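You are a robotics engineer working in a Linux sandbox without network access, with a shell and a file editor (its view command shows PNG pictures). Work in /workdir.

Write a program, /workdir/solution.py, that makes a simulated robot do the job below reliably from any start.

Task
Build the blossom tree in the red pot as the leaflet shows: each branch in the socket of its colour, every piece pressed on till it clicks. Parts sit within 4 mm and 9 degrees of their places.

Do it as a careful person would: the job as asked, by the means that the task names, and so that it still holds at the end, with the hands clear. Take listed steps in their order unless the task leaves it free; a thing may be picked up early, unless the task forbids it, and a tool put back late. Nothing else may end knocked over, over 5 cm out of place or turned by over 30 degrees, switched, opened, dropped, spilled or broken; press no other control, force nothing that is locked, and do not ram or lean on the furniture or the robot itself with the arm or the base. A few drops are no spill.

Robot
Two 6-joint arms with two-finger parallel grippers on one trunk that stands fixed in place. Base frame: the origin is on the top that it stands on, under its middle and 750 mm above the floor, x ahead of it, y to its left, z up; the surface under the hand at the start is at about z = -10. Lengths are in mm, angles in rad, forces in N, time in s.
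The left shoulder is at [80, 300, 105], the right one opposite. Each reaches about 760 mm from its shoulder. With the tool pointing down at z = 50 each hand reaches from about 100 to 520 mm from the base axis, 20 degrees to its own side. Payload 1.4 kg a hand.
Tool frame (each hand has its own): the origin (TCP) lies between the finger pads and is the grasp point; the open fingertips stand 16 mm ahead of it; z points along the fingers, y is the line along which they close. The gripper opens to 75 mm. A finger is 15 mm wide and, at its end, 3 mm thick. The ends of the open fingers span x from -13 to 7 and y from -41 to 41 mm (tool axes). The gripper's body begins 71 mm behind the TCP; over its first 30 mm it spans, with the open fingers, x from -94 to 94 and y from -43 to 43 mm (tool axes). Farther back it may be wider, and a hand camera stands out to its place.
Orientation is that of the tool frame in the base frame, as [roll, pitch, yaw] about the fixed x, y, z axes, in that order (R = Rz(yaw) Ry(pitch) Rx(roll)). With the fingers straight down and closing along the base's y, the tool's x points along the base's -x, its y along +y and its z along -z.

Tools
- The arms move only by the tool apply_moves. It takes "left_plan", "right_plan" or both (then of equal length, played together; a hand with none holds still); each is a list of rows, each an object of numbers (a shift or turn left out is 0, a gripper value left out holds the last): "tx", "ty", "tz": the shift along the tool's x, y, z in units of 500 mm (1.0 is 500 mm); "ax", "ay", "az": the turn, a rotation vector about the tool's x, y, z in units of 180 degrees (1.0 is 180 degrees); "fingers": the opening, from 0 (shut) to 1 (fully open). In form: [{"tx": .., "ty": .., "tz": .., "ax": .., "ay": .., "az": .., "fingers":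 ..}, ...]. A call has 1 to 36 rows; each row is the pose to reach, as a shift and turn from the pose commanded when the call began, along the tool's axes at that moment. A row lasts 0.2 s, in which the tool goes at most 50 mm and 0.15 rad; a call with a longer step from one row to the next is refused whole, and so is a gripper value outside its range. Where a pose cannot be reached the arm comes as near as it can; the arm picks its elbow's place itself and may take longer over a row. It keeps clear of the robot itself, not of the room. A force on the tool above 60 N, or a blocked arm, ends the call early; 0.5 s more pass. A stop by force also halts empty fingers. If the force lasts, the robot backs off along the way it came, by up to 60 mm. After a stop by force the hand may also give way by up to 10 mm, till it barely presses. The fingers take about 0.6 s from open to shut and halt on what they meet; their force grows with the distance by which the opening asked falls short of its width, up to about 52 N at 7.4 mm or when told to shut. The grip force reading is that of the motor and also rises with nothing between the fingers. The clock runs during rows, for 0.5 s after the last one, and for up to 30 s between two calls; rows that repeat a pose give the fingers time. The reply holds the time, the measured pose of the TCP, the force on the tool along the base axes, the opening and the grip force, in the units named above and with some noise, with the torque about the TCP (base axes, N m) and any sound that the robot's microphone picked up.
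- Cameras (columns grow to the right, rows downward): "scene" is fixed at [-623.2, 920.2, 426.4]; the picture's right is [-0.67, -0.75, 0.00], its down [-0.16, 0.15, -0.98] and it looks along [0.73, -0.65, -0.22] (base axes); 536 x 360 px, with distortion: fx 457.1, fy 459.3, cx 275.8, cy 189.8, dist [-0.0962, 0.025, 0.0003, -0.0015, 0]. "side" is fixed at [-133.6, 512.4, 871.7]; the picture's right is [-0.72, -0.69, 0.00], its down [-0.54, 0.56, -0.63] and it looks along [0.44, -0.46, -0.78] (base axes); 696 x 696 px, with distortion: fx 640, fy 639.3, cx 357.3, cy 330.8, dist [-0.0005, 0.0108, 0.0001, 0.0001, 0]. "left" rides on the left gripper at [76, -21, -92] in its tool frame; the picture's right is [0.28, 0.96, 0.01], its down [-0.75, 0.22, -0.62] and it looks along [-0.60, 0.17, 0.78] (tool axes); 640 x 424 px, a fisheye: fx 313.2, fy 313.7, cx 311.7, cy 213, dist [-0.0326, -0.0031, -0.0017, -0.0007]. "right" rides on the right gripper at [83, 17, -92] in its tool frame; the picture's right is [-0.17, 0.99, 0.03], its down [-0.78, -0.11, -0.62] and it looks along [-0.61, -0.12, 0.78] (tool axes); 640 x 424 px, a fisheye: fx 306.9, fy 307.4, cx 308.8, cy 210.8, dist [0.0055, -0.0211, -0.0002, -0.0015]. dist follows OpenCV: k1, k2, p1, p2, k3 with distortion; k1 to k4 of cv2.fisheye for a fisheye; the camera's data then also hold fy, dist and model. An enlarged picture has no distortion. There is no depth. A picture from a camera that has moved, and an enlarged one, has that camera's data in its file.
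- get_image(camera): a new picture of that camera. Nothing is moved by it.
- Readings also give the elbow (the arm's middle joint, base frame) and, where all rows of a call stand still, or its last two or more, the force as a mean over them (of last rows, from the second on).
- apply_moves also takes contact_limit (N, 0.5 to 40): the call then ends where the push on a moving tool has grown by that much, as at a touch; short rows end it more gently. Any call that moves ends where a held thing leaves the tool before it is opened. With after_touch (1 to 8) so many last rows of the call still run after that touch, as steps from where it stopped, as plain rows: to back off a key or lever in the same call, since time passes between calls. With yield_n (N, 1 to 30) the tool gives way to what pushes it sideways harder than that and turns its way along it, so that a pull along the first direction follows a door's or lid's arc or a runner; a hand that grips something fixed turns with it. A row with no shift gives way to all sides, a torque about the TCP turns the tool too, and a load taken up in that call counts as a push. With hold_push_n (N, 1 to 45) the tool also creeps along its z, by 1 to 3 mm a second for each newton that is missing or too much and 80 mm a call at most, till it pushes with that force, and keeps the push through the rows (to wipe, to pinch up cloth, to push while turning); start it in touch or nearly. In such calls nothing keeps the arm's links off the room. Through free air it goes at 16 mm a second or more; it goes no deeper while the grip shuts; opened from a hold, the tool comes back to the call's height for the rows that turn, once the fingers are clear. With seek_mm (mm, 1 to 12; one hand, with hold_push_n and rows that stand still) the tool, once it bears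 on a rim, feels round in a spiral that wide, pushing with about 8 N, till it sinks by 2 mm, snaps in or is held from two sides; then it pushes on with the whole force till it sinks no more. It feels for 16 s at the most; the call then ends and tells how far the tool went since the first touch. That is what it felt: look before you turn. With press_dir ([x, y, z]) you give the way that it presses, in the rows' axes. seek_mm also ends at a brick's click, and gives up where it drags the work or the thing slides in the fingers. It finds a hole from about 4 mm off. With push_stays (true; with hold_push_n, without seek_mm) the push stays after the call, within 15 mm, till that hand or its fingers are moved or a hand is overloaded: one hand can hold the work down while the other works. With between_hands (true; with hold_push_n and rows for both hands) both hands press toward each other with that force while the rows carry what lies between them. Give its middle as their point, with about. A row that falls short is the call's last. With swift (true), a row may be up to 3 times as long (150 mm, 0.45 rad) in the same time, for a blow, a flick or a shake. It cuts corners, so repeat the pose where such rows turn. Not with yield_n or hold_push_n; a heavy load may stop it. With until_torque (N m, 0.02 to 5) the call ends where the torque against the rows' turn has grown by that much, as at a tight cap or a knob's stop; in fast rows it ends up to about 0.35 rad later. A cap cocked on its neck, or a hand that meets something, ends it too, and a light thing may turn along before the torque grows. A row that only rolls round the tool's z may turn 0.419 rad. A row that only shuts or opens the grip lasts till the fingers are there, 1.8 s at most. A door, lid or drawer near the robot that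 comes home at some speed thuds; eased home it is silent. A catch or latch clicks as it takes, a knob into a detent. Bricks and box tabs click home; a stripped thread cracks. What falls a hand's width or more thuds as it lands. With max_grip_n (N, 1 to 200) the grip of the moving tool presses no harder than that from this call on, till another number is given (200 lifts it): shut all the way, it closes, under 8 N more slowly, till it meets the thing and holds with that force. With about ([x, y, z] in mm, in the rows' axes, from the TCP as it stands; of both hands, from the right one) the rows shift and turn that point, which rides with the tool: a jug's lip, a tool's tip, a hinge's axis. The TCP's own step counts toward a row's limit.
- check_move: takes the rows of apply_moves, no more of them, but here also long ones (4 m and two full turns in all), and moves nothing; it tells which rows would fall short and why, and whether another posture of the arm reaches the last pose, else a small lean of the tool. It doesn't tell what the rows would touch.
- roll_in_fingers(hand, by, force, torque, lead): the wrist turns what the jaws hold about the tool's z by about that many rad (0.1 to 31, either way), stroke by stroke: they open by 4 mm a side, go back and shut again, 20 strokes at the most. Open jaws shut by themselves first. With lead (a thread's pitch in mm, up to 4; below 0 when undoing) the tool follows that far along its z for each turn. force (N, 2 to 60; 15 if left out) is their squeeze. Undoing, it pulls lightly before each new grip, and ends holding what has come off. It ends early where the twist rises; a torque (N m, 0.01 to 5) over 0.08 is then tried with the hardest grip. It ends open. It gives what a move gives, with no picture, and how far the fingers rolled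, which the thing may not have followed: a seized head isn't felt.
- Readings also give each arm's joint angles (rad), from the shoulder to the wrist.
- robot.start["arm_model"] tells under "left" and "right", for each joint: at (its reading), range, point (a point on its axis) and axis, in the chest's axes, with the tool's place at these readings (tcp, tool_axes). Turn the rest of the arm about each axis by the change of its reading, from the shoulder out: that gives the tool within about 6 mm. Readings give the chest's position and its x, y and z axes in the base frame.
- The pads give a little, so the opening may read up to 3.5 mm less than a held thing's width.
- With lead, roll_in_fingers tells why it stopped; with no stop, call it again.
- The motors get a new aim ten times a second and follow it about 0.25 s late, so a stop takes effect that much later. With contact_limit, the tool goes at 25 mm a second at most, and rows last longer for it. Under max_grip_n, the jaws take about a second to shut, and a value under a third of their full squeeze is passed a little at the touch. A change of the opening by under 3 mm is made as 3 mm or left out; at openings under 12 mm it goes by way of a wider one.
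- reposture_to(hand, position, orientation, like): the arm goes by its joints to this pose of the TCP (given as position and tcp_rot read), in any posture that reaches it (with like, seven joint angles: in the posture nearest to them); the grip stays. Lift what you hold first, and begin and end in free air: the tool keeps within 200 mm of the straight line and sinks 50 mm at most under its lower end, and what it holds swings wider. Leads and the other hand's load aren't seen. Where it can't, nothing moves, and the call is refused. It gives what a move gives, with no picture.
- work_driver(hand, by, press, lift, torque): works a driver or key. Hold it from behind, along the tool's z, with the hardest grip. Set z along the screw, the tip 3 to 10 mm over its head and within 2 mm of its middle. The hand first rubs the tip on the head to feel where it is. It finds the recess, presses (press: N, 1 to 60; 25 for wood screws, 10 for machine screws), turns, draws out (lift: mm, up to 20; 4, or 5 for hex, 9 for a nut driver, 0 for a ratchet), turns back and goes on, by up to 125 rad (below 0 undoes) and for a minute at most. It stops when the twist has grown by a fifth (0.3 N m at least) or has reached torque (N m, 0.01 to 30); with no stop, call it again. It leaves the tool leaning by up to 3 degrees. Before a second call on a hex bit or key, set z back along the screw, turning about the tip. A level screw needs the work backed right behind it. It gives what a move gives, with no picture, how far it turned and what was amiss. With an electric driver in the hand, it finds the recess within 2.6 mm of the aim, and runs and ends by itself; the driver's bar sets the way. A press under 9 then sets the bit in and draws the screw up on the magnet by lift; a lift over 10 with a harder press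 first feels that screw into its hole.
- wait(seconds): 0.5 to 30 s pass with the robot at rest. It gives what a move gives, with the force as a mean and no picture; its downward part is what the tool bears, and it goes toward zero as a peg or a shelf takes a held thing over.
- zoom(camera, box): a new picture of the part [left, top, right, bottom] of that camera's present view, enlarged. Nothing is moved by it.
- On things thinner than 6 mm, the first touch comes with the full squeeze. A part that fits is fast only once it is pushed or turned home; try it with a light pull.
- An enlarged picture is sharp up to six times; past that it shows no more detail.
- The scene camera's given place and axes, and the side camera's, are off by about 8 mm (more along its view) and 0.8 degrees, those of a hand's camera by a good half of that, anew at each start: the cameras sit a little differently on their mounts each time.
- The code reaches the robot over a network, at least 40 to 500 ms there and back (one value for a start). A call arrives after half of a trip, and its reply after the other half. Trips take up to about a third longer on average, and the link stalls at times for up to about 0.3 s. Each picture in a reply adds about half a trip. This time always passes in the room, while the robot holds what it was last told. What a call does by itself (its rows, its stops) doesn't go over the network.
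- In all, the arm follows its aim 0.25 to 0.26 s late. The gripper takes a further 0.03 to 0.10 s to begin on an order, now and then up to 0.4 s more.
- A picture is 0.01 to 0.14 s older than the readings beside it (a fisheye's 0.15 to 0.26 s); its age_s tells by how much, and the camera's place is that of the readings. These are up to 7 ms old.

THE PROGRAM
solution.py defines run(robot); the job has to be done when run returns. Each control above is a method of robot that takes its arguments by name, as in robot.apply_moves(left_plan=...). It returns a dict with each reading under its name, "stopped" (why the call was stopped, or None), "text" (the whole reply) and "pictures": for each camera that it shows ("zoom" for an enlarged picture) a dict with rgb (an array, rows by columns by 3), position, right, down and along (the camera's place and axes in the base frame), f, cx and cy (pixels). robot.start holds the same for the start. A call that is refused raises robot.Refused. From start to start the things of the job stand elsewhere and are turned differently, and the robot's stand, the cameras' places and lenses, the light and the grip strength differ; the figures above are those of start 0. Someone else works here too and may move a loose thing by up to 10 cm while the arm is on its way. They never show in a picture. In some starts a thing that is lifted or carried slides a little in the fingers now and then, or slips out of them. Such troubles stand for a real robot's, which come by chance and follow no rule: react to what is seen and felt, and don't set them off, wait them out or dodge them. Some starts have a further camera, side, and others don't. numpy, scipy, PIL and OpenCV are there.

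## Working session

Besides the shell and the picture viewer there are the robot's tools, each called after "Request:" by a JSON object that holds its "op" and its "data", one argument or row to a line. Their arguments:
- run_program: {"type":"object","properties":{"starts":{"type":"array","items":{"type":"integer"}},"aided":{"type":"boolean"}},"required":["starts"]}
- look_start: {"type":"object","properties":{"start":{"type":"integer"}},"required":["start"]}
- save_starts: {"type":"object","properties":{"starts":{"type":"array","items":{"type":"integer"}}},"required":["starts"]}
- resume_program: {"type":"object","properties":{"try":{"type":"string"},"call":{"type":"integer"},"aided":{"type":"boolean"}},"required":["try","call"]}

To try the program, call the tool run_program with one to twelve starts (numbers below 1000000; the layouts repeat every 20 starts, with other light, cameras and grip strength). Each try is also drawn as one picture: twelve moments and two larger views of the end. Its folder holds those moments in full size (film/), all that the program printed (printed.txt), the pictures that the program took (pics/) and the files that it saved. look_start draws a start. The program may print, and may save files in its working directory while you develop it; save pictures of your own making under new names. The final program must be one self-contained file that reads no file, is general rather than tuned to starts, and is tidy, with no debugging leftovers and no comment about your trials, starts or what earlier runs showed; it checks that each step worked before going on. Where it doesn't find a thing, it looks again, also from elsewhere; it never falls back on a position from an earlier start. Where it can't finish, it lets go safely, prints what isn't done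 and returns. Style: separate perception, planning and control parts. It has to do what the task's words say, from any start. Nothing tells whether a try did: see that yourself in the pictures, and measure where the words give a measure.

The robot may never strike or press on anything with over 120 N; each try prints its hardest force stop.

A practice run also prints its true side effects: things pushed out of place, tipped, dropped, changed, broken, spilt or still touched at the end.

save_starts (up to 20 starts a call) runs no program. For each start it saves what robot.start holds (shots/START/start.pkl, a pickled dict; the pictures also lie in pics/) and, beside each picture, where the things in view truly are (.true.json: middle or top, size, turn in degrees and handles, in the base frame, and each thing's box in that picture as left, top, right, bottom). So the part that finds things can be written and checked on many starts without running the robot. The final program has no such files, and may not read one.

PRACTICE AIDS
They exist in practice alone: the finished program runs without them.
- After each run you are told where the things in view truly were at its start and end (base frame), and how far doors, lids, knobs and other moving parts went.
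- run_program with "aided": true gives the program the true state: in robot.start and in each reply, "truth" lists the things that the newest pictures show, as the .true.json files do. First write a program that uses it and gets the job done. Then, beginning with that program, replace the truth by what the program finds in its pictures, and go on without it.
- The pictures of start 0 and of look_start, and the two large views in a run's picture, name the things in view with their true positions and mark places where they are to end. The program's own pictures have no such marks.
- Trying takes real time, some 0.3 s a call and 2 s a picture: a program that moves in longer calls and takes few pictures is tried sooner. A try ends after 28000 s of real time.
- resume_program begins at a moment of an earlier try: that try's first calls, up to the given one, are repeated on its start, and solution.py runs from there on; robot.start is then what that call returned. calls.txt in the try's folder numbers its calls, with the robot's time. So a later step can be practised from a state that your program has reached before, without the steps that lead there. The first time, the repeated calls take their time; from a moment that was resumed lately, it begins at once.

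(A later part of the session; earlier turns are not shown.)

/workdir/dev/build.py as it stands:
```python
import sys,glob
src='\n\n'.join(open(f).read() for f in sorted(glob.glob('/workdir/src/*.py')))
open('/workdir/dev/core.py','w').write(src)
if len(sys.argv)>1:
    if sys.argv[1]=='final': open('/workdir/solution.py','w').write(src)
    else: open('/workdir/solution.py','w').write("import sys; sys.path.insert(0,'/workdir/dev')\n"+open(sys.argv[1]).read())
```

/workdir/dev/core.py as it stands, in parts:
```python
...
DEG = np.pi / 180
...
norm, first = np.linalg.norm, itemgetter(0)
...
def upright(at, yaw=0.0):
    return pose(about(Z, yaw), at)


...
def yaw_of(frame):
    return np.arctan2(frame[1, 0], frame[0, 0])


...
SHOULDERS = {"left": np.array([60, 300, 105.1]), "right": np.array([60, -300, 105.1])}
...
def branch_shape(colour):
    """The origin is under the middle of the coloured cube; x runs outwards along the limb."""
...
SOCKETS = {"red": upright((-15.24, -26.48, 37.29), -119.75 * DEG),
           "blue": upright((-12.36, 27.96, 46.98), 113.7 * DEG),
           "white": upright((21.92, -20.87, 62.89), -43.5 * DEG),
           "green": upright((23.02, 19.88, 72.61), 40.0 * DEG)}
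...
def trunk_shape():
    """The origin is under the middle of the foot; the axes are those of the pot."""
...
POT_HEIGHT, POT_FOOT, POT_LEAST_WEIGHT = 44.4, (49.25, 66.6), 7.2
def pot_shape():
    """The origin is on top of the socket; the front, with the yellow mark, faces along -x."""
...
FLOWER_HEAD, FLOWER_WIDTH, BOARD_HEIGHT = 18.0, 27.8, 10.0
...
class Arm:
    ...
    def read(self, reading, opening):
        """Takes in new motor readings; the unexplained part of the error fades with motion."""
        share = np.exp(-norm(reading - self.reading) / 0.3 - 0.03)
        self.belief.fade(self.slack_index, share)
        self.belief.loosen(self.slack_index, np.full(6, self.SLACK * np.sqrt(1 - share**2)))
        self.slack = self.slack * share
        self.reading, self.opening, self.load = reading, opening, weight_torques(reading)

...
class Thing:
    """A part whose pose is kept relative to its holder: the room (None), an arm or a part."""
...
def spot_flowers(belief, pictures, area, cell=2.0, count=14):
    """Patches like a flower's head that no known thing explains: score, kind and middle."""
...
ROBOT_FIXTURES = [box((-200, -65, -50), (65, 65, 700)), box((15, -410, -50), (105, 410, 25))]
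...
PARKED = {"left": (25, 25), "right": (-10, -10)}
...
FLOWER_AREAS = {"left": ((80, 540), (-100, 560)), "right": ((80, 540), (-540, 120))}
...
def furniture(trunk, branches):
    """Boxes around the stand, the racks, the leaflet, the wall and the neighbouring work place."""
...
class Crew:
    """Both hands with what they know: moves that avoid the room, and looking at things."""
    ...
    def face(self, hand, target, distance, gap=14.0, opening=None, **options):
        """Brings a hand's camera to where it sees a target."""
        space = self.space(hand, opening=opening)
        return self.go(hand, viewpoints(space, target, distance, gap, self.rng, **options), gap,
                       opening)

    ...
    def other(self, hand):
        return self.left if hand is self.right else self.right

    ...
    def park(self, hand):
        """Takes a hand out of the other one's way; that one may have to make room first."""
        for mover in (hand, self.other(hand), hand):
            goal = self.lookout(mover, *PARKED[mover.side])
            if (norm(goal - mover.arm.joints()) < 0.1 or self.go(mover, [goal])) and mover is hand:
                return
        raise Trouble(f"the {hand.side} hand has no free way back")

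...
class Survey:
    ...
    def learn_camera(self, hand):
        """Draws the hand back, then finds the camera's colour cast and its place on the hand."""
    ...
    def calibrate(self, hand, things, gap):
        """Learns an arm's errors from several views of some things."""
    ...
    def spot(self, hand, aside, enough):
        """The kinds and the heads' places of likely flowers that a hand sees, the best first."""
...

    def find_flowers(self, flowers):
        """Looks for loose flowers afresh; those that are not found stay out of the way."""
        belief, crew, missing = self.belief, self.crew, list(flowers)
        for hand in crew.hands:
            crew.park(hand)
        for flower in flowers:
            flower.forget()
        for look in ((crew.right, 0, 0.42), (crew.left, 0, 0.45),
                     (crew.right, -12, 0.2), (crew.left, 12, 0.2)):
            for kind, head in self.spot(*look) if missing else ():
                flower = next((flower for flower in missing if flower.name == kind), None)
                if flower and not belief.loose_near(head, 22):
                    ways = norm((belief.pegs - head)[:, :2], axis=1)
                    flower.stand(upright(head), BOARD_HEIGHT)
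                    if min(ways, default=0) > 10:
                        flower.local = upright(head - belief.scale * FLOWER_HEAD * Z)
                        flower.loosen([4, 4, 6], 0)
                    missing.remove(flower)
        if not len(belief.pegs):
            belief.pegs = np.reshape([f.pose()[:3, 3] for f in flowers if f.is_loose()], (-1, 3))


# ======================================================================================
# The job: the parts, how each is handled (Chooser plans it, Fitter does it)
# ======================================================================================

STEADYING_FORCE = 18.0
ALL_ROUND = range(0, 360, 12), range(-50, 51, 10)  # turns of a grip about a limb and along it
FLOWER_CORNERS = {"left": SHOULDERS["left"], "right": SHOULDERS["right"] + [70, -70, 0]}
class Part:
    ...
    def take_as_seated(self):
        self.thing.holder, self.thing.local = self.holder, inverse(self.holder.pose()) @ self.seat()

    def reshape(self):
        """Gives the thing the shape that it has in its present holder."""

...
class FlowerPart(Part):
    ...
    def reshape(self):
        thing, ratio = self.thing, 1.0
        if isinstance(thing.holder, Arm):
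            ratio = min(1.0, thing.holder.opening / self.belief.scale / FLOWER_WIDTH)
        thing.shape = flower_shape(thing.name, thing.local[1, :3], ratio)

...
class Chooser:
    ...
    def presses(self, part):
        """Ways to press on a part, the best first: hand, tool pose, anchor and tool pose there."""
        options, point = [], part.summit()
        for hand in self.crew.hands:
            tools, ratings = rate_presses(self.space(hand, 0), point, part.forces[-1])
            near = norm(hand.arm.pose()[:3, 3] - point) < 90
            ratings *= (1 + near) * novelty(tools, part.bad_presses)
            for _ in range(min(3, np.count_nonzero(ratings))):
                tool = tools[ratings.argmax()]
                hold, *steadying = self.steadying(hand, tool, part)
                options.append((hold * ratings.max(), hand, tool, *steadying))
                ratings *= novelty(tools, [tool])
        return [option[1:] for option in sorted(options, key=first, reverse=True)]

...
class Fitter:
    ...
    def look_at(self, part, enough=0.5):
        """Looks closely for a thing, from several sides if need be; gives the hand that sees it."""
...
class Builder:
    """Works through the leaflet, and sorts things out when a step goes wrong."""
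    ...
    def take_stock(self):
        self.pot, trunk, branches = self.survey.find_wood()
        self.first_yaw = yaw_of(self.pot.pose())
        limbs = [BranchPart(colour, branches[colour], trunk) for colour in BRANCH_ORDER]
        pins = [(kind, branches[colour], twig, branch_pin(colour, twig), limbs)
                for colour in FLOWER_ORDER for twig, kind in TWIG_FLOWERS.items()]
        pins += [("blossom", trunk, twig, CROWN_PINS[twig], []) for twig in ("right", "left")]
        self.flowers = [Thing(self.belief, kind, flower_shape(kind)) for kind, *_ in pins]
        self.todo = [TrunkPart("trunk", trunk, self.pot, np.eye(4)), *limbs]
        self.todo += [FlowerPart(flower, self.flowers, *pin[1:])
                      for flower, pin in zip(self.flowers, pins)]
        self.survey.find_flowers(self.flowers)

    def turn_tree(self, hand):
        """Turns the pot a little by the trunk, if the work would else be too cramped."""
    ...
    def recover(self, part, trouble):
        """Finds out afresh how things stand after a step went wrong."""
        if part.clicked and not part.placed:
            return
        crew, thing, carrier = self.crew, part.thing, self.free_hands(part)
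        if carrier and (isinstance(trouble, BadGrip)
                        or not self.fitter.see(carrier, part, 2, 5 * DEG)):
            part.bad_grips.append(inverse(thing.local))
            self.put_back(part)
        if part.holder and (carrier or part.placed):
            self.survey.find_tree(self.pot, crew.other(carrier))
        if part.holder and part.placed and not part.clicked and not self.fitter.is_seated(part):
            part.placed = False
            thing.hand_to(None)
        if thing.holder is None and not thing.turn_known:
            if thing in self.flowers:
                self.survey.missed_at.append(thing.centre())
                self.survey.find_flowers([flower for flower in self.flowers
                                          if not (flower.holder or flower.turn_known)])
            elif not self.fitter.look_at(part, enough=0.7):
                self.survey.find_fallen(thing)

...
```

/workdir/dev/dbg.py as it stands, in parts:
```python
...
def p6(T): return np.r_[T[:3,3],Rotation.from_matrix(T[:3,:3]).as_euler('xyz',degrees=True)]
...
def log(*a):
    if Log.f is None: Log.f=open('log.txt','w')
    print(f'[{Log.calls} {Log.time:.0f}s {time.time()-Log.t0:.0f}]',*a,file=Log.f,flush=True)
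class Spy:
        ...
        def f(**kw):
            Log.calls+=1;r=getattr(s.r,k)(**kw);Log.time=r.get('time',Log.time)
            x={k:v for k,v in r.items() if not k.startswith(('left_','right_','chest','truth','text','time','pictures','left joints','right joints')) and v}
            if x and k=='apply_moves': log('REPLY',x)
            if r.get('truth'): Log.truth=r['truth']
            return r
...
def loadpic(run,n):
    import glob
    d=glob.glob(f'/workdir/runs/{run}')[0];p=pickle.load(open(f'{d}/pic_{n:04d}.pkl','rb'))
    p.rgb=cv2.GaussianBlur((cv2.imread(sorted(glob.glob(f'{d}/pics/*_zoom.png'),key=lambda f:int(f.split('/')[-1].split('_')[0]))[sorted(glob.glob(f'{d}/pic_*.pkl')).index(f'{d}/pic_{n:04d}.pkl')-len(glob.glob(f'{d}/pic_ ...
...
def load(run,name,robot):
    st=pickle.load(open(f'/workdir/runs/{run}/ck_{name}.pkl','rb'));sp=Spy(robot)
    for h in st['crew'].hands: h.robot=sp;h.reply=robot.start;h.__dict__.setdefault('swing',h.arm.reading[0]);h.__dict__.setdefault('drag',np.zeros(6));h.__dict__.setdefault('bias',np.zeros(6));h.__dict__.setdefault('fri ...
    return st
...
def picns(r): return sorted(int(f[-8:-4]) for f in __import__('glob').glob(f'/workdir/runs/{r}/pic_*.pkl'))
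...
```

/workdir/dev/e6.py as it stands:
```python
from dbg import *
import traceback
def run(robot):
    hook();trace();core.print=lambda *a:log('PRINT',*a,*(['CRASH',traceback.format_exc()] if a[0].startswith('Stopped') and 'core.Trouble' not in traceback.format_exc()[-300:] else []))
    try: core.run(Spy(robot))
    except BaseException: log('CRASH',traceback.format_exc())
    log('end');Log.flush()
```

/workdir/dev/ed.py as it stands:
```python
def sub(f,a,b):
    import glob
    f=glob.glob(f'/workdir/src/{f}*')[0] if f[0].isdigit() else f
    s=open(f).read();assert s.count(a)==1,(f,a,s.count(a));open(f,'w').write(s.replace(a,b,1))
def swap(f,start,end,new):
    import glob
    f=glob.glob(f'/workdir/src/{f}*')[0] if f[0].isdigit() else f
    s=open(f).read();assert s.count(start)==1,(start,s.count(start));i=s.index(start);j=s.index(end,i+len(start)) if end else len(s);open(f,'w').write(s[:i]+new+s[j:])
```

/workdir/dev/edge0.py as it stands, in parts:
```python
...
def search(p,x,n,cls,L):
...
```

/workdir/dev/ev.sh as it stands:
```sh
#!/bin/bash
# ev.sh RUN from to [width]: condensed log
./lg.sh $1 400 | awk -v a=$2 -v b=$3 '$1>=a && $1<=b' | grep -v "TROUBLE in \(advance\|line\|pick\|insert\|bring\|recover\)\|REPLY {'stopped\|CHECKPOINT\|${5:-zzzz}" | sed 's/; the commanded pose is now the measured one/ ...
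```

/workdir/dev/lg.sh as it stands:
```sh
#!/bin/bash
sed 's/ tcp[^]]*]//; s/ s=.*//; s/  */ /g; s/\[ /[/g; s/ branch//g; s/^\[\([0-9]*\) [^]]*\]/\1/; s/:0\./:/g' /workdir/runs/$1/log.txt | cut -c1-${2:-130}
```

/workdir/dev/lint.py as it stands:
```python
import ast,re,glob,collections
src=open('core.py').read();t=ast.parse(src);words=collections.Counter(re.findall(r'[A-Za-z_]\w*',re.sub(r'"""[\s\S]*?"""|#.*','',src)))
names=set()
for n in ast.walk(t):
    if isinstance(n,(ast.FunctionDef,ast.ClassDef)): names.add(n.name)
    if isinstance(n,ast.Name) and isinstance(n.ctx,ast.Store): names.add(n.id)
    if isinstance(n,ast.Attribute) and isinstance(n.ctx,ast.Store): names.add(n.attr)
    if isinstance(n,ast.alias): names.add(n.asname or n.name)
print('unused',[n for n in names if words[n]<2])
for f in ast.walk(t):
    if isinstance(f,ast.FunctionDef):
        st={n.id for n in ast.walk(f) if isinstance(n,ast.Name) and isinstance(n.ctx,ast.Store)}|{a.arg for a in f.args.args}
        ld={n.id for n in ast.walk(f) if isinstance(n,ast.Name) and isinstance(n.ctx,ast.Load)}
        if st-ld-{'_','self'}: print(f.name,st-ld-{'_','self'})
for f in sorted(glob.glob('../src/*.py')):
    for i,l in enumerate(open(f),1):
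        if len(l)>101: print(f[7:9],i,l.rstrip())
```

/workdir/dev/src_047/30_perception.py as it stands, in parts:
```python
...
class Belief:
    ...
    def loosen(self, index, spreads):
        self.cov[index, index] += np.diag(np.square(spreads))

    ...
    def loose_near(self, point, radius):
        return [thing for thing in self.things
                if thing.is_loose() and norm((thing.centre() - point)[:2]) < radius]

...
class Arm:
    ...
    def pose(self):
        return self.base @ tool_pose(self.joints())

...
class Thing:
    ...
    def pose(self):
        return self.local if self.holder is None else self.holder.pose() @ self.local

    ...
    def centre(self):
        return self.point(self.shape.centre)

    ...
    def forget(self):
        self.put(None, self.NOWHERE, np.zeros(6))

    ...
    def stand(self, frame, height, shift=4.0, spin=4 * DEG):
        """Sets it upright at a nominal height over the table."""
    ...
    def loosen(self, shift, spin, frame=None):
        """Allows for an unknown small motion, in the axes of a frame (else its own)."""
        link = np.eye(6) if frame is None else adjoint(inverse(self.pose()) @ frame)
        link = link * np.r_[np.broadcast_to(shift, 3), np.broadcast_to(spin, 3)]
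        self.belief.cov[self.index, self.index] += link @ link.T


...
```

View /workdir/view/a.png

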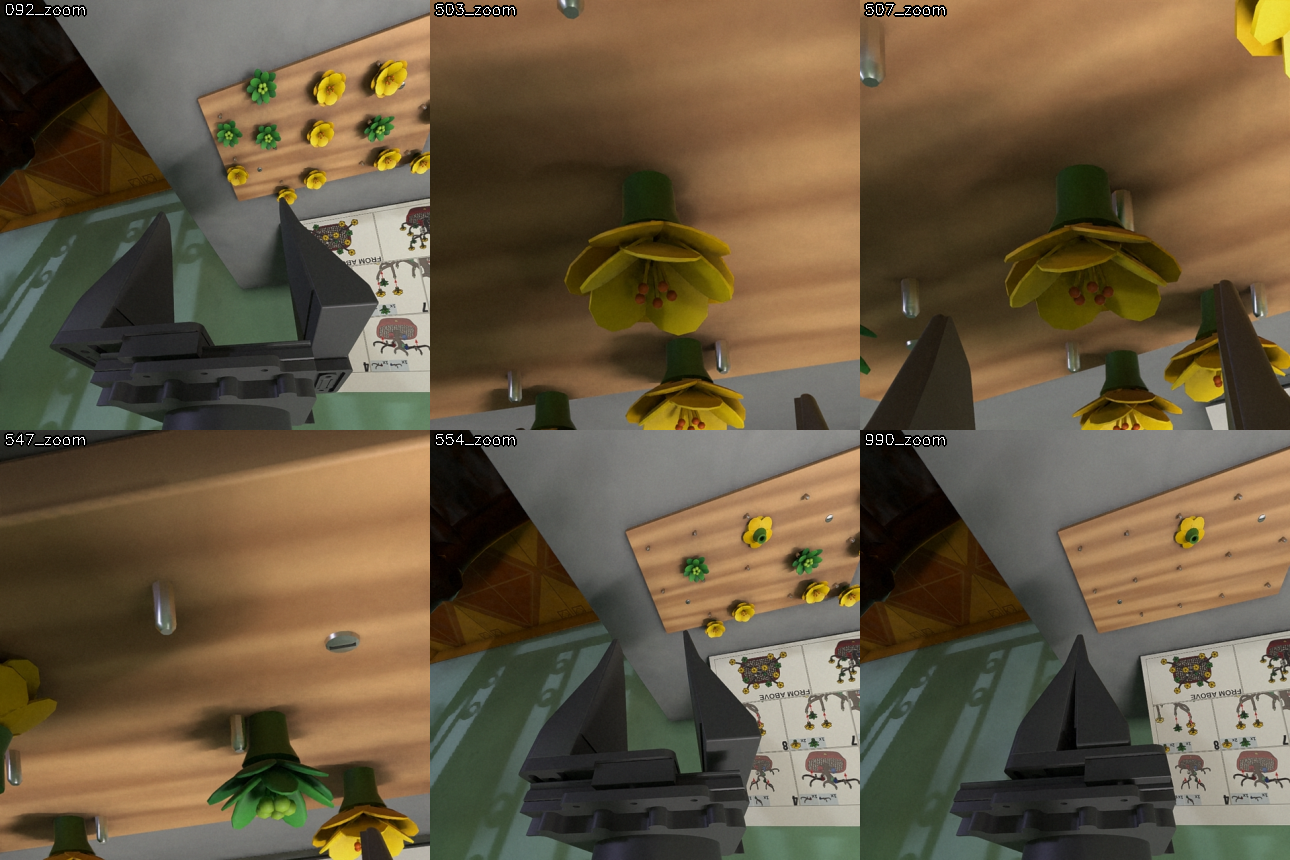

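```bash
cd /workdir/dev; cat ed.py; sed -n '80,140p' dbg.py; sed -n '/^class Thing/,/^class Picture/p' ../src/30_perception.py | head -110; sed -n '/^def board_balls/,$p' ../src/20_kit.py; sed -n '296,326p' ../src/70_fitting.py
```

```text
def sub(f,a,b):
    import glob
    f=glob.glob(f'/workdir/src/{f}*')[0] if f[0].isdigit() else f
    s=open(f).read();assert s.count(a)==1,(f,a,s.count(a));open(f,'w').write(s.replace(a,b,1))
def swap(f,start,end,new):
    import glob
    f=glob.glob(f'/workdir/src/{f}*')[0] if f[0].isdigit() else f
    s=open(f).read();assert s.count(start)==1,(start,s.count(start));i=s.index(start);j=s.index(end,i+len(start)) if end else len(s);open(f,'w').write(s[:i]+new+s[j:])
    def wrap(cls,name,post=None):
        f=getattr(cls,name)
        @functools.wraps(f)
        def g(s,*a,**k):
            for x in a:
                if isinstance(x,Part): Log.part=x
            try: r=f(s,*a,**k)
            except Trouble as t: log('TROUBLE in',name,t);raise
            if post: log(name,post(s,a,k,r))
            return r
        setattr(cls,name,g)
    def off():
        p=getattr(Log,'part',None)
        if p is None or p.thing is None: return ''
        o=p6(p.offset());return f'off{o.round(1)}' if norm(o[:3])<40 else ''
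    def st(h): return f"{h.side[0]} F{h.value('contact_force').round().astype(int)} op{h.value('opening')} g{h.value('gripper_force'):.0f} {off()}"
    wrap(Hand,'line',lambda s,a,k,r:f'e{(s.arm.pose()-a[0])[:3,3].round(1)} {st(s)}')
    wrap(Hand,'feel_down',lambda s,a,k,r:st(s))
    wrap(Hand,'grip',lambda s,a,k,r:st(s))
    pl=Hand.play
    def play(s,aims,*a,**k):
        pl(s,aims,*a,**k)
        if __import__('sys')._getframe(1).f_code.co_name=='press': log(' push',s.value('contact_force').round(),s.value('opening'),off(),'tip',(carry(s.arm.pose(),FINGERTIP)-Log.tip).round(1),(turn_vector(s.arm.pose()@inverse(Log.T))/DEG).round(1),'oth',s.reply[('left' if s.side=='right' else 'right')+'_contact_force'][2])
    pr=Hand.press
    def press(s,p,f,*a,**k):
        Log.T=s.arm.pose();Log.tip=carry(s.arm.pose(),FINGERTIP)
        if f: log('press',s.side[0],p6(s.arm.pose()).round(),'d',(p-Log.tip).round(1),a,'st',strain(s.arm,s.arm.joints(),p,-f[-1]*Z))
        return pr(s,p,f,*a,**k)
    Hand.press=press
    Hand.play=play
    wrap(Chooser,'turn_seat',lambda s,a,k,r:f'{a[0].side} {r:.2f}')
    wrap(Chooser,'ease',lambda s,a,k,r:f'{r:.2f}')
    wrap(Fitter,'choose_press',lambda s,a,k,r:f'{r[0][-1]} {r[1].side} {r[3] and r[3].name}')
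    wrap(Builder,'turn_tree',lambda s,a,k,r:p6(s.pot.pose()))
    wrap(Chooser,'best_flower',lambda s,a,k,r:f'{r[2] and r[2].side} {r[0]:.2g} {r[1] and r[1].centre().round()}');wrap(Survey,'find_fallen',lambda s,a,k,r:p6(a[0].pose()));wrap(Fitter,'see',lambda s,a,k,r:f'{r} {p6(a[1].thing.pose()).round()} lean {lean_of(a[1].thing.pose())/DEG:.0f}')
    wrap(Survey,'find_flowers',lambda s,a,k,r:f'{sum(f.is_loose() for f in a[0])}/{len(a[0])}')
    wrap(Fitter,'watch',lambda s,a,k,r:off())
    pp=core.plan_path
    def plan_path(sp,a,b,gap,*r):
        t=time.time();p=pp(sp,a,b,gap,*r)
        if not p or gap<30: log('path',sp.arm.side,gap,p and len(p),'%.1fs'%(time.time()-t),*((sp.clearance([a,b]),a,b) if not p and gap<20 else ()))
        return p
    core.plan_path=plan_path
    ta=Hand.take_aim_anew
    def anew(s): log('ANEW aim',s.aim,'at',s.arm.reading);ta(s)
    Hand.take_aim_anew=anew
    fc=Crew.face
    def face(s,*a,**k):
        r=fc(s,*a,**k)
        if not r: log('NOFACE')
        return r
    Crew.face=face
    for n in ('pick','bring','insert','release','push_home'): wrap(Fitter,n,lambda s,a,k,r:f'DONE {off()} clicked={Log.part.clicked} local{p6(Log.part.thing.local).round(1)}')
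    for n in ('advance','recover'): wrap(Builder,n)
    mo=Builder.mount
    def mount(s,part):
        if part.holder is None: log('RELAY',p6(part.seat()),part.rest);return mo(s,part)
        save(str(19-len(s.todo)),b=s,crew=s.crew);log('PART',19-len(s.todo),part.name);return mo(s,part)
    Builder.mount=mount
def world(n):
    old=n in (21,22,23,24,28,29,34,38)
class Thing:
    """A part whose pose is kept relative to its holder: the room (None), an arm or a part."""

    NOWHERE = pose(at=-500 * X)  # where it is out of the way till it is found

    def __init__(self, belief, name, shape):
        self.belief, self.name, self.shape = belief, name, shape
        self.holder, self.local, self.index = None, self.NOWHERE, belief.reserve(np.zeros(6))
        self.turn_known, self.taken_from = False, []
        belief.things.append(self)

    def nudge(self, step):
        self.local = self.local @ small_pose(step[self.index])

    def pose(self):
        return self.local if self.holder is None else self.holder.pose() @ self.local

    def point(self, nominal):
        return carry(self.pose(), self.belief.scale * np.asarray(nominal, float))

    def centre(self):
        return self.point(self.shape.centre)

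    def doubt(self):
        """How uncertain its place is against its holder, or against the hand that knows it best."""
        movers = [self.holder] if self.holder else self.belief.arms
        rows = [(adjoint(inverse(self.pose())) @ (self.motion() - m.motion()))[:3] for m in movers]
        return min(np.sqrt(np.diag(row @ self.belief.cov @ row.T).max()) for row in rows)

    def root(self):
        return self.holder.root() if isinstance(self.holder, Thing) else self

    def motion(self):
        size = (6, len(self.belief.cov))
        out = np.zeros(size) if self.holder is None else self.holder.motion()
        out[:, self.index] = adjoint(self.pose())
        return out

    def put(self, holder, local, spreads):
        self.holder, self.local = holder, local
        self.belief.fade(self.index, 0)
        self.belief.loosen(self.index, spreads)

    def forget(self):
        self.put(None, self.NOWHERE, np.zeros(6))

    def is_loose(self):
        return self.holder is None and norm(self.local - self.NOWHERE) > 100

    def balls(self):
        return self.belief.scale * self.shape.balls

    def stand(self, frame, height, shift=4.0, spin=4 * DEG):
        """Sets it upright at a nominal height over the table."""
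        belief, up, self.turn_known = self.belief, self.index.start + 2, False
        frame = raised(frame, belief.table + belief.scale * height - frame[2, 3])
        self.put(None, frame, [shift, shift, 0.5, 0.3 * DEG, 0.3 * DEG, spin])
        link = np.eye(len(belief.cov))
        link[up, belief.table_index], link[up, belief.scale_index] = 1, height
        belief.cov = link @ belief.cov @ link.T

    def hand_to(self, holder):
        """Changes the holder and keeps the pose."""
        frame, motion = self.pose(), self.motion()
        self.holder, self.local = holder, frame
        if holder is not None:
            self.local, motion = inverse(holder.pose()) @ frame, motion - holder.motion()
        link = np.eye(len(self.belief.cov))
        link[self.index] = adjoint(inverse(frame)) @ motion
        self.belief.cov = link @ self.belief.cov @ link.T

    def move_to(self, local):
        """Takes another pose in its holder, as uncertain in the holder's axes as before."""
        link = np.eye(len(self.belief.cov))
        link[self.index, self.index] = adjoint(pose(local[:3, :3].T @ self.local[:3, :3]))
        self.local, self.belief.cov = local, link @ self.belief.cov @ link.T

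    def loosen(self, shift, spin, frame=None):
        """Allows for an unknown small motion, in the axes of a frame (else its own)."""
        link = np.eye(6) if frame is None else adjoint(inverse(self.pose()) @ frame)
        link = link * np.r_[np.broadcast_to(shift, 3), np.broadcast_to(spin, 3)]
        self.belief.cov[self.index, self.index] += link @ link.T


class Picture:
def board_balls(pegs):
    """Balls for the flowers' board and the pegs on it, given their feet."""
    return np.vstack([balls_at(pegs + 5 * Z, 3.5), balls_at(pegs - 80 * Z, 80)])
        """The task of putting wood back in its rack, or else of laying it down more handily."""
        thing, best = part.thing, (0.0, None)
        rack, carrier = (thing.taken_from + [thing.pose()])[0], self.crew.carrier(thing)
        places = self.bare_places(part, thing.shape.size / 2)[:12:4]
        stops = [part.elsewhere(place) for place in thing.taken_from[:1]]
        yaws = yaw_of(rack) + np.array([0, 45, -45, 90, -90, 135, -135, 180]) * DEG
        stops += [part.elsewhere(upright(place, yaw), rest)
                  for rest in part.rests for yaw in yaws for place in places]
        for hand in [carrier] if carrier else self.crew.hands:
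            grips = inverse(thing.local)[None] if carrier else part.elsewhere(rack).grips()
            picking = np.ones(1) if carrier else self.rate_picking(hand, part, grips)
            grips, picking = grips[picking > 0], picking[picking > 0]
            for stop in stops if len(grips) else ():
                rating = np.max(picking * self.rate_placing(hand, stop, grips) * stop.worth(grips))
                best = max(best, (rating, stop), key=first)
                if rating > 0.05:
                    return stop
        return best[1]

    def stop(self, part):
        """The task of setting a part's thing down, so that it can be gripped anew."""
        stop = self.flower_stop(part) if isinstance(part, FlowerPart) else self.wood_stop(part)
        if stop is None:
            raise Trouble(f"there is no way to set the {part.thing.name} down anew")
        return stop

    def turn_seat(self, hand, part):
        """Turns a round part's seat to suit the hand that holds its thing; gives the rating."""
        turned = upright((0, 0, 0), np.array(part.turns) * DEG)
        grips = turned @ inverse(part.thing.local)
        bends = norm(hand.arm.joints_for(part.seat() @ grips)[:, 4:], axis=1)
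```

```bash
cd /workdir/dev; sed -n '140,175p' dbg.py | cut -c1-260; cat spot.py | cut -c1-220 | head -30; grep -n "find_flowers" ../runs/047_start70/log.txt | head; ls ../runs/047_start70/pic_00[6-9]*.pkl | xargs -n1 basename | tr '\n' ' '
```

```text
    old=n in (21,22,23,24,28,29,34,38)
    st=load(f'{"019" if old else "025"}_start{n}','wood',NoRobot);B=st['crew'].belief
    if old: B.fixtures.pop();st['fl']=[]
    st['trunk'].shape=trunk_shape()
    for c in st['br']: st['br'][c].shape=branch_shape(c)
    return st
def seat_it(p): s=p.seat();p.thing.holder=p.holder;p.thing.local=inverse(p.holder.pose())@s
def at_pic(run,n=None):
    n=n or picns(run)[-1];B=pickle.load(open(f'/workdir/runs/{run}/pic_{n:04d}.pkl','rb')).arm.belief
    class H: pass
    crew=Crew.__new__(Crew);crew.belief=B;crew.hands=[H(),H()];crew.left,crew.right=crew.hands;crew.rng=np.random.default_rng(0)
    for h,a in zip(crew.hands,B.arms): h.arm=a;h.side=a.side
    return crew,Chooser(crew),{t.name:t for t in B.things}
from dbg import *
import glob,sys
def spots(belief,pictures,area,V,cell=2.0):
    offsets=cell/belief.scale*np.moveaxis(np.mgrid[-15:16,-15:16],0,-1)
    def mean(im,radius,at=(0,0)):
        inside=np.float32(norm(offsets-at,axis=2)<radius);return cv2.filter2D(im,-1,inside/inside.sum())
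    grids=flat_grid(area,cell)+(belief.table+belief.scale*np.array([28,21,14]))[:,None,None,None]*Z
    total=np.zeros((2,*grids.shape[:3]));seen=np.full(grids.shape[:3],.3)
    for p in pictures:
        p.arm.read(p.reading,p.opening);cam=p.arm.camera();free=cv2.erode(np.float32(paint(belief,p)[0]<0),np.ones((5,5)),borderValue=0)
        for i,g in enumerate(grids):
            px=p.project(carry(inverse(cam),g));w=(mean(sample(free,px),15)>.9)*unit(cam[:3,3]-g)[...,2]**2;r,gr,b=cv2.split(sample(p.rgb,px));seen[i]+=w
            if V==0: T=[gr-b-3*np.maximum(gr-r,0),np.minimum(2*(gr-r),gr-b)];c=25
            if V==1: T=[(gr-b-3*np.maximum(gr-r,0))/(b+15),np.minimum(2*(gr-r),gr-b)/(b+15)];c=.5
            if V==2: T=[(gr-b-3*np.maximum(gr-r,0)-np.maximum(r-gr,0))/(b+25),np.minimum(2*(gr-r),gr-b)/(b+25)];c=.5
            if V==3: T=[(gr-1.5*b-3*np.maximum(gr-r,0)-np.maximum(r-gr,0))/(b+25),np.minimum(2*(gr-r),gr-b)/(b+25)];c=.3
            for k,t in enumerate(T):
                t=np.maximum(t,0);m=mean(t,13);a=np.sort([mean(t,5,23*at[:2]) for at in ring(10)],0)
                total[k,i]+=w*np.maximum((m-a[-4:].mean(0))/(m+c),0)
    out={}
    for kind,s in zip(PETALS,total/seen):
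        lv,s=s.argmax(0),s.max(0);out[kind]=[]
        for _ in range(12):
            pk=np.unravel_index(s.argmax(),s.shape);at=grids[lv[pk]][pk];out[kind].append((s[pk],at));s[norm((grids[0]-at)[...,:2],axis=2)<24]=0
    return out
def job(f):
    name,B,P,cnt=pickle.load(open(f,'rb'));R=[]
    for p in P: p.rgb=p.rgb.astype(np.float32)
    for V in range(4):
        S=spots(B,P,FLOWER_AREAS[P[0].arm.side],V);R.append([[S[k][cnt[k]-1][0] if cnt[k] and name[-1]=='r' else 1,S[k][cnt[k]][0]] for k in PETALS])
153:[81 166s 138] find_flowers 14/14
pic_0060.pkl pic_0062.pkl pic_0064.pkl pic_0069.pkl pic_0071.pkl pic_0073.pkl pic_0075.pkl pic_0077.pkl pic_0079.pkl pic_0081.pkl pic_0085.pkl pic_0087.pkl pic_0091.pkl pic_0094.pkl pic_0095.pkl pic_0097.pkl pic_0098.pkl 
```

```bash
cd /workdir/dev; python3 build.py; cat > q.py <<'E'
from dbg import *
import glob,re
from multiprocessing import Pool
def job(d):
    run=d.split('/')[-1];n=int(re.search(r'\[(\d+) [^\]]*\] find_flowers',open(d+'/log.txt').read())[1])
    ns=[k for k in picns(run) if k<=n][-7:];P=[loadpic(run,k) for k in ns];B=P[-1].arm.belief
    for p in P: p.arm=P[-1].arm
    S=[s for s in spot_flowers(B,P,FLOWER_AREAS['right']) if s[0]>.42]
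    return run[4:],len(S),np.bincount([int(round((28-(s[2][2]-B.table)/B.scale)/7)) for s in S],minlength=3).tolist()
if __name__=='__main__':
    print(Pool(2).map(job,sorted(glob.glob('/workdir/runs/04[46]_start*'))))
E
python3 q.py
```

```text
[('start52', 14, [14, 0, 0]), ('start53', 14, [14, 0, 0]), ('start54', 14, [14, 0, 0]), ('start55', 14, [14, 0, 0]), ('start56', 14, [14, 0, 0]), ('start57', 14, [14, 0, 0]), ('start58', 14, [13, 1, 0]), ('start59', 0, [0, 0, 0]), ('start60', 14, [14, 0, 0]), ('start61', 2, [2, 0, 0]), ('start62', 14, [14, 0, 0]), ('start63', 14, [14, 0, 0]), ('start64', 14, [14, 0, 0]), ('start65', 14, [14, 0, 0]), ('start66', 14, [14, 0, 0]), ('start67', 14, [14, 0, 0]), ('start68', 14, [14, 0, 0]), ('start69', 14, [14, 0, 0]), ('start70', 14, [14, 0, 0]), ('start71', 14, [14, 0, 0]), ('start72', 14, [14, 0, 0]), ('start73', 14, [14, 0, 0]), ('start74', 14, [14, 0, 0]), ('start75', 14, [14, 0, 0])]
```

```bash
cd /workdir/dev; cat > q.py <<'E'
from ed import *
swap('60','    def find_flowers(self, flowers):',None,'''    def find_flowers(self, flowers):
        """Looks for loose flowers afresh; gives those that it finds astray from the pegs.

        Those that it does not find stay out of the way.
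        """
        belief, crew, missing, strays = self.belief, self.crew, list(flowers), []
        for hand in crew.hands:
            crew.park(hand)
        for flower in flowers:
            flower.forget()
        for look in ((crew.right, 0, 0.42), (crew.left, 0, 0.45),
                     (crew.right, -12, 0.2), (crew.left, 12, 0.2)):
            for kind, head in self.spot(*look) if missing else ():
                flower = next((flower for flower in missing if flower.name == kind), None)
                if flower and not belief.loose_near(head, 22):
                    flower.stand(upright(head), BOARD_HEIGHT)
                    foot = head - belief.scale * FLOWER_HEAD * Z
                    if (norm(flower.pose()[:3, 3] - foot) > 3
                            or min(norm(belief.pegs - foot, axis=1), default=0) > 10):
                        flower.local = upright(foot)
                        flower.loosen([4, 4, 6], 0)
                        strays.append(flower)
                    missing.remove(flower)
        if not len(belief.pegs):
            belief.pegs = np.reshape([flower.pose()[:3, 3] for flower in flowers
                                      if flower not in missing + strays], (-1, 3))
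        return strays
''')
sub('80','''        self.survey.find_flowers(self.flowers)

''','''        self.find_flowers(self.flowers)

    def find_flowers(self, flowers):
        """Finds some flowers, with a close look at each stray one, which may have toppled."""
        task = copy(self.todo[-1])
        for task.thing in self.survey.find_flowers(flowers):
            self.fitter.look_at(task)

''')
sub('80','''                self.survey.find_flowers([flower for flower in self.flowers
                                          if not (flower.holder or flower.turn_known)])''','''                self.find_flowers([flower for flower in self.flowers
                                   if not (flower.holder or flower.turn_known)])''')
sub('70','''        for hand in self.crew.hands:
            self.crew.park(self.crew.other(hand))
            if (self.crew.face(hand, part.thing.centre(), (140, 260), aside=0.8)
''','''        place = part.thing.centre()
        for hand in sorted(self.crew.hands, key=lambda hand: norm(place - SHOULDERS[hand.side])):
            self.crew.park(self.crew.other(hand))
            if (self.crew.face(hand, place, (140, 260), aside=0.8)
''')
E
python3 q.py; grep -n "pegs" ../src/*.py | cut -c1-170; sed -n '/^class Belief/,/^class Arm/p' ../src/30_perception.py | head -50; grep -n "^5[0-4][0-9] " ../runs/048_start1080/calls.txt | tr '\n' ';' | cut -c1-1500
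```

```text
../src/20_kit.py:200:def board_balls(pegs):
../src/20_kit.py:201:    """Balls for the flowers' board and the pegs on it, given their feet."""
../src/20_kit.py:202:    return np.vstack([balls_at(pegs + 5 * Z, 3.5), balls_at(pegs - 80 * Z, 80)])
../src/30_perception.py:15:        self.pegs = np.zeros((0, 3))  # on which the flowers stand at first
../src/40_planning.py:56:        if len(belief.pegs):
../src/40_planning.py:57:            self.clumps.append(board_balls(belief.pegs))
../src/60_job.py:244:        """Looks for loose flowers afresh; gives those that it finds astray from the pegs.
../src/60_job.py:261:                            or min(norm(belief.pegs - foot, axis=1), default=0) > 10):
../src/60_job.py:266:        if not len(belief.pegs):
../src/60_job.py:267:            belief.pegs = np.reshape([flower.pose()[:3, 3] for flower in flowers
class Belief:
    """What is known of the arms and the things, with the covariance of its errors."""

    def __init__(self):
        self.cov = np.zeros((0, 0))
        self.scale, self.scale_index = 1.0, self.reserve([0.05]).start
        self.table, self.table_index = -5.0, self.reserve([6.0]).start
        self.arms, self.things, self.fixtures = [], [], []
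        self.pegs = np.zeros((0, 3))  # on which the flowers stand at first

    def reserve(self, spreads):
        old = len(self.cov)
        self.cov = np.pad(self.cov, (0, len(spreads)))
        self.cov[old:, old:] = np.diag(np.square(spreads))
        return slice(old, len(self.cov))

    def loosen(self, index, spreads):
        self.cov[index, index] += np.diag(np.square(spreads))

    def fade(self, index, share):
        self.cov[index] *= share
        self.cov[:, index] *= share

    def nudge(self, step):
        self.scale += step[self.scale_index]
        self.table += step[self.table_index]
        for item in self.arms + self.things:
            item.nudge(step)

    def loose_near(self, point, radius):
        return [thing for thing in self.things
                if thing.is_loose() and norm((thing.centre() - point)[:2]) < radius]

    def snapshot(self):
        items = [(item, dict(vars(item))) for item in self.arms + self.things]
        return [(self, dict(vars(self), cov=self.cov.copy()))] + items

    def restore(self, snapshot):
        for item, state in snapshot:
            vars(item).update(state)
        self.cov = self.cov.copy()

    @contextmanager
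    def imagining(self):
        """Whatever is changed in the belief meanwhile is undone afterwards."""
        before = self.snapshot()
        try:
            yield
        finally:
            self.restore(before)
500:500 1291.2 s zoom;501:501 1295.5 s apply_moves;502:502 1296.0 s zoom;503:503 1301.5 s apply_moves;504:504 1301.8 s zoom;505:505 1304.7 s apply_moves;506:506 1305.0 s zoom;507:507 1309.6 s apply_moves;508:508 1310.0 s zoom;509:509 1319.6 s apply_moves;510:510 1320.7 s apply_moves;511:511 1321.1 s zoom;512:512 1324.6 s apply_moves;513:513 1326.6 s apply_moves;514:514 1327.0 s zoom;515:515 1329.1 s apply_moves;516:516 1330.5 s apply_moves;517:517 1332.7 s apply_moves;518:518 1334.6 s apply_moves;519:519 1335.0 s zoom;520:520 1343.5 s apply_moves;521:521 1346.1 s apply_moves;522:522 1350.1 s apply_moves;523:523 1350.5 s zoom;524:524 1351.0 s zoom;525:525 1353.6 s apply_moves;526:526 1354.0 s zoom;527:527 1354.6 s zoom;528:528 1356.2 s apply_moves;529:529 1363.2 s apply_moves;530:530 1364.7 s apply_moves;531:531 1368.5 s apply_moves;532:532 1372.5 s apply_moves;533:533 1374.7 s apply_moves;534:534 1375.0 s zoom;535:535 1375.6 s zoom;536:536 1377.6 s apply_moves;537:537 1379.9 s apply_moves;538:538 1380.2 s zoom;539:539 1380.8 s zoom;540:540 1407.3 s apply_moves;541:541 1414.4 s apply_moves;542:542 1414.8 s check_move;543:543 1423.2 s apply_moves;544:544 1425.9 s apply_moves;545:545 1426.3 s zoom;546:546 1429.5 s apply_moves;547:547 1430.8 s apply_moves;548:548 1432.2 s apply_moves;549:549 1434.7 s apply_moves;
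```

```bash
cd /workdir/dev; cat > e9.py <<'E'
from dbg import *
import e6
def run(robot):
    def take_stock(s):
        crew,B,sv=s.crew,s.belief,s.survey
        lo=Crew.lookout
        Crew.lookout=lambda c,h,a,b: lo(c,h,*PARKED[h.side]) if (a,b)==(0,0) else lo(c,h,a,b)
        for h in crew.hands: sv.learn_camera(h)
        B.table,B.scale=-11.0,1.04
        pot,trunk=Thing(B,'pot',pot_shape()),Thing(B,'trunk',trunk_shape());br={c:Thing(B,f'{c} branch',branch_shape(c)) for c in SOCKETS}
        ref=pickle.load(open('/workdir/dev/ref.pkl','rb'))
        B.fixtures=ref['fixtures'];B.pegs=ref['pegs'];B.table,B.scale=ref['table'],ref['scale']
        pot.stand(upright((ref['pot'][0],ref['pot'][1],0),ref['pot'][2]),POT_HEIGHT,4,3*DEG)
        sv.find_wood=lambda:(pot,trunk,br);ff=s.find_flowers;s.find_flowers=lambda f:None
        ts(s);del s.find_flowers,sv.find_wood
        for p in s.todo[:-1]: p.take_as_seated()
        s.todo=s.todo[-1:]
        for h in crew.hands:
            crew.park(crew.other(h));sv.calibrate(h,[pot,trunk,*br.values()],45.)
        s.find_flowers([s.todo[0].thing])
    ts=Builder.take_stock;Builder.take_stock=take_stock
    e6.run(robot)
E
cat > q.py <<'E'
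from dbg import *
b=load('044_start60','0',NoRobot)['b'];B=b.belief;print(B.table,B.scale,b.todo[0].thing.centre(),p6(b.pot.pose()),B.pegs[:2])
e=load('044_start60','18',NoRobot)['b'];print(p6(e.pot.pose()),[f.centre().round() for f in e.flowers[:3]])
pickle.dump(dict(fixtures=B.fixtures,pegs=B.pegs,table=B.table,scale=B.scale,pot=(*e.pot.pose()[:2,3],yaw_of(e.pot.pose()))),open('ref.pkl','wb'))
E
python3 build.py e9.py; python3 q.py; python3 lint.py
```

```text
unused []Traceback (most recent call last):
  File "/workdir/dev/q.py", line 2, in <module>
    b=load('044_start60','0',NoRobot)['b'];B=b.belief;print(B.table,B.scale,b.todo[0].thing.centre(),p6(b.pot.pose()),B.pegs[:2])
                                                                                                                      ^^^^^^
AttributeError: 'Belief' object has no attribute 'pegs'
```

```bash
cd /workdir/dev; cat > q.py <<'E'
from dbg import *
b=load('044_start60','0',NoRobot)['b'];B=b.belief;pegs=np.array([f.pose()[:3,3] for f in b.flowers]);print(B.table,B.scale,b.todo[0].thing.centre(),p6(b.pot.pose()),pegs[:2],len(B.fixtures))
e=load('044_start60','18',NoRobot)['b'];print(p6(e.pot.pose()),[f.centre().round() for f in e.flowers if f.holder and f.holder.name[0]=='r'])
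fx=ROBOT_FIXTURES+furniture(b.todo[0].thing,[p.thing for p in b.todo[1:5]])
pickle.dump(dict(fixtures=fx,pegs=pegs,table=B.table,scale=B.scale,pot=(*e.pot.pose()[:2,3],yaw_of(e.pot.pose()))),open('ref.pkl','wb'))
E
python3 q.py
```

```text
-6.591455953405696 1.0053756214423573 [406.67 151.35  85.5 ] [274.67 134.24  37.93   0.03   0.16  12.46] [[ 286.   -302.      3.46]
 [ 416.   -110.      3.46]] 11
[276.45 132.75  36.41   0.03   0.07  12.47] [array([225.,  63., 120.]), array([278.,  48., 131.]), array([238.,   7., 125.])]
```

```bash
cd /workdir/dev; sed -i "s/POT_HEIGHT,4,3\*DEG)/POT_HEIGHT,8,4*DEG)/; s/^        s.find_flowers(\[s.todo\[0\].thing\])/        B.pegs[:,2]=B.table+10*B.scale;log('POT',p6(pot.pose()),B.table,B.scale)\n&/" e9.py; python3 build.py e9.py; tail -5 e9.py
```

```text
            crew.park(crew.other(h));sv.calibrate(h,[pot,trunk,*br.values()],45.)
        B.pegs[:,2]=B.table+10*B.scale;log('POT',p6(pot.pose()),B.table,B.scale)
        s.find_flowers([s.todo[0].thing])
    ts=Builder.take_stock;Builder.take_stock=take_stock
    e6.run(robot)
```

Request:
{"op": "resume_program", "data": {
  "try": "048_start1080",
  "call": 1136,
  "aided": true
}}

```text
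start 1080: the program ran to its end; ended at 4612 s after 584 calls; force stops 0; side effects: none; picture: runs/049_start1080/film.png
truly, at the start (base frame, mm): tree trunk middle [414.0, 143.0, 73.0], turned -88.0 degrees; red banded branch middle [276.0, 419.0, 30.0], turned -60.0 degrees; blue banded branch middle [373.0, 289.0, 30.0], turned 67.0 degrees; white banded branch middle [369.0, 429.0, 30.0], turned -136.0 degrees; green banded branch middle [280.0, 294.0, 30.0], turned 140.0 degrees; yellow blossom middle [305.0, -120.0, 11.0], turned -82.0 degrees; yellow blossom middle [405.0, -253.0, 11.0], turned -94.0 degrees; yellow blossom middle [298.0, -240.0, 11.0], turned -99.0 degrees; yellow blossom middle [371.0, -357.0, 11.0], turned -71.0 degrees; green leaf sprig middle [280.0, -304.0, 11.0], turned -97.0 degrees; yellow blossom middle [414.0, -118.0, 11.0], turned -102.0 degrees; yellow blossom middle [305.0, -185.0, 11.0], turned -88.0 degrees; green leaf sprig middle [330.0, -307.0, 11.0], turned -79.0 degrees; yellow blossom middle [342.0, -247.0, 11.0], turned -94.0 degrees; yellow blossom middle [426.0, -294.0, 11.0], turned -78.0 degrees; green leaf sprig middle [352.0, -183.0, 11.0], turned -91.0 degrees
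truly, at the end (base frame, mm): tree trunk middle [293.0, 130.0, 94.0], turned -80.0 degrees; red banded branch middle [264.0, 53.0, 92.0], turned -81.0 degrees; blue banded branch middle [244.0, 192.0, 102.0], turned -80.0 degrees; white banded branch middle [350.0, 90.0, 118.0], turned -82.0 degrees; green banded branch middle [332.0, 184.0, 128.0], turned -81.0 degrees; yellow blossom middle [389.0, 64.0, 149.0], turned -27.0 degrees; yellow blossom middle [215.0, 232.0, 133.0], turned -80.0 degrees; yellow blossom middle [289.0, 44.0, 129.0], turned 2.0 degrees; yellow blossom middle [248.0, 3.0, 123.0], turned 0.0 degrees; green leaf sprig middle [237.0, 60.0, 117.0], turned -73.0 degrees; yellow blossom middle [289.0, 104.0, 164.0], turned -133.0 degrees; yellow blossom middle [312.0, -248.0, 11.0], turned 128.0 degrees; green leaf sprig middle [336.0, 66.0, 143.0], turned 3.0 degrees; yellow blossom middle [222.0, 176.0, 139.0], turned -4.0 degrees; yellow blossom middle [365.0, 111.0, 154.0], turned -30.0 degrees; green leaf sprig middle [354.0, 168.0, 152.0], turned -17.0 degrees
```

```bash
cd /workdir/dev; ./ev.sh 049_start1080 0 150 130 "path\| line" | head -70
```

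```text
0 start
8 see 6 left left:95 
8 see 8 left left:95 
8 see 6 left left:93 
8 see 8 left left:95 
8 see 6 left left:94 
8 see 8 left left:95 
8 see 6 left left:94 
8 see 8 left left:95 
8 see 6 left left:68 
8 see 8 left | miss
8 see 6 left left:95 
8 see 8 left left:95 
8 see 6 left left:67 
8 see 8 left | miss
14 see 12 right right:95 
14 see 14 right right:95 
14 see 12 right right:62 
14 see 14 right right:45 
14 see 12 right right:94 
14 see 14 right right:95 
14 see 12 right right:65 
14 see 14 right | miss
14 see 12 right right:93 
14 see 14 right right:95 
14 see 12 right right:65 
14 see 14 right | miss
14 see 12 right right:93 
14 see 14 right right:95 
14 NOFACE
15 see 15 left | miss
15 NOFACE
16 see 16 left | miss
16 NOFACE
17 see 17 left | miss
17 NOFACE
18 see 18 left | miss
18 NOFACE
19 see 19 left | miss
19 NOFACE
20 see 20 left | miss
20 see 15 left | miss
20 see 16 left | miss
20 see 17 left | miss
20 see 18 left | miss
20 see 19 left | miss
20 see 20 left | miss
20 NOFACE
21 see 21 right | miss
21 NOFACE
22 see 22 right | miss
22 NOFACE
23 see 23 right | miss
23 NOFACE
24 see 24 right | miss
24 NOFACE
25 see 25 right | miss
25 NOFACE
26 see 26 right | miss
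26 see 21 right | miss
26 see 22 right | miss
26 see 23 right | miss
26 see 24 right | miss
26 see 25 right | miss
26 see 26 right | miss
26 POT [276.45 132.75 38.05 0. 0. 12.47] -6.591455953405696 1.0053756214423573
68 find_flowers 1/1
70 locate 70 right loc bl:51
70 locate 70 right loc bl:80
70 see True [299. -226. 19. 180. -3. 130.] lean 177
```

```bash
cd /workdir/dev; ./ev.sh 049_start1080 70 260 130 "path\| line\|locate" | head -50; sed -i 's/,45\.)/,30.)/' e9.py
```

```text
70 see True [299. -226. 19. 180. -3. 130.] lean 177
70 PART 18 bl trunk (left)
70 best_flower None 0 None
70 best_flower None 0 None
70 best_flower None 0 None
70 best_flower None 0 None
70 best_flower None 0 None
70 best_flower None 0 None
70 best_flower None 0 None
70 best_flower None 0 None
70 best_flower None 0 None
70 PRINT bl trunk (left): no bl can be gripped
113 find_flowers 1/1
115 see True [294. -226. 21. -180. -3. 131.] lean 177
115 best_flower None 0 None
115 best_flower right 4.8e-09 [293. -225. 9.]
115 RELAY [200. -120. -6.5 0. 0. 0. ] [-0. -0. -1.]
115 best_flower right 4.8e-09 [293. -225. 9.]
117 see True [296. -228. 19. -180. -2. 132.] lean 178
117 PRINT bl trunk (left): there is too little room to grip the bl
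117 best_flower None 0 None
117 PRINT bl trunk (left): no bl can be gripped
159 find_flowers 1/1
161 see True [297. -227. 19. 180. -2. 132.] lean 178
161 best_flower None 0 None
161 PRINT bl trunk (left): no bl can be gripped
203 find_flowers 1/1
205 see True [295. -226. 19. 180. -2. 132.] lean 178
205 best_flower None 0 None
205 PRINT bl trunk (left): no bl can be gripped
259 find_flowers 1/1
```

```bash
cd /workdir/dev; python3 build.py e9.py
```

```text
(no output)
```

Request:
{"op": "resume_program", "data": {
  "try": "048_start1080",
  "call": 1136,
  "aided": true
}}

```text
start 1080: the program ran to its end; ended at 4186 s after 428 calls; force stops 0; side effects: none; picture: runs/050_start1080/film.png
truly, at the start (base frame, mm): tree trunk middle [414.0, 143.0, 73.0], turned -88.0 degrees; red banded branch middle [276.0, 419.0, 30.0], turned -60.0 degrees; blue banded branch middle [373.0, 289.0, 30.0], turned 67.0 degrees; white banded branch middle [369.0, 429.0, 30.0], turned -136.0 degrees; green banded branch middle [280.0, 294.0, 30.0], turned 140.0 degrees; yellow blossom middle [305.0, -120.0, 11.0], turned -82.0 degrees; yellow blossom middle [405.0, -253.0, 11.0], turned -94.0 degrees; yellow blossom middle [298.0, -240.0, 11.0], turned -99.0 degrees; yellow blossom middle [371.0, -357.0, 11.0], turned -71.0 degrees; green leaf sprig middle [280.0, -304.0, 11.0], turned -97.0 degrees; yellow blossom middle [414.0, -118.0, 11.0], turned -102.0 degrees; yellow blossom middle [305.0, -185.0, 11.0], turned -88.0 degrees; green leaf sprig middle [330.0, -307.0, 11.0], turned -79.0 degrees; yellow blossom middle [342.0, -247.0, 11.0], turned -94.0 degrees; yellow blossom middle [426.0, -294.0, 11.0], turned -78.0 degrees; green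 leaf sprig middle [352.0, -183.0, 11.0], turned -91.0 degrees
truly, at the end (base frame, mm): tree trunk middle [293.0, 130.0, 94.0], turned -80.0 degrees; red banded branch middle [264.0, 53.0, 92.0], turned -81.0 degrees; blue banded branch middle [244.0, 192.0, 102.0], turned -80.0 degrees; white banded branch middle [350.0, 90.0, 118.0], turned -82.0 degrees; green banded branch middle [332.0, 184.0, 128.0], turned -81.0 degrees; yellow blossom middle [389.0, 64.0, 149.0], turned -27.0 degrees; yellow blossom middle [215.0, 232.0, 133.0], turned -80.0 degrees; yellow blossom middle [289.0, 44.0, 129.0], turned 2.0 degrees; yellow blossom middle [248.0, 3.0, 123.0], turned 0.0 degrees; green leaf sprig middle [237.0, 60.0, 117.0], turned -73.0 degrees; yellow blossom middle [289.0, 104.0, 164.0], turned -133.0 degrees; yellow blossom middle [314.0, -235.0, 11.0], turned 134.0 degrees; green leaf sprig middle [336.0, 65.0, 143.0], turned 3.0 degrees; yellow blossom middle [222.0, 176.0, 139.0], turned -5.0 degrees; yellow blossom middle [365.0, 111.0, 154.0], turned -30.0 degrees; green leaf sprig middle [354.0, 168.0, 152.0], turned -17.0 degrees
```

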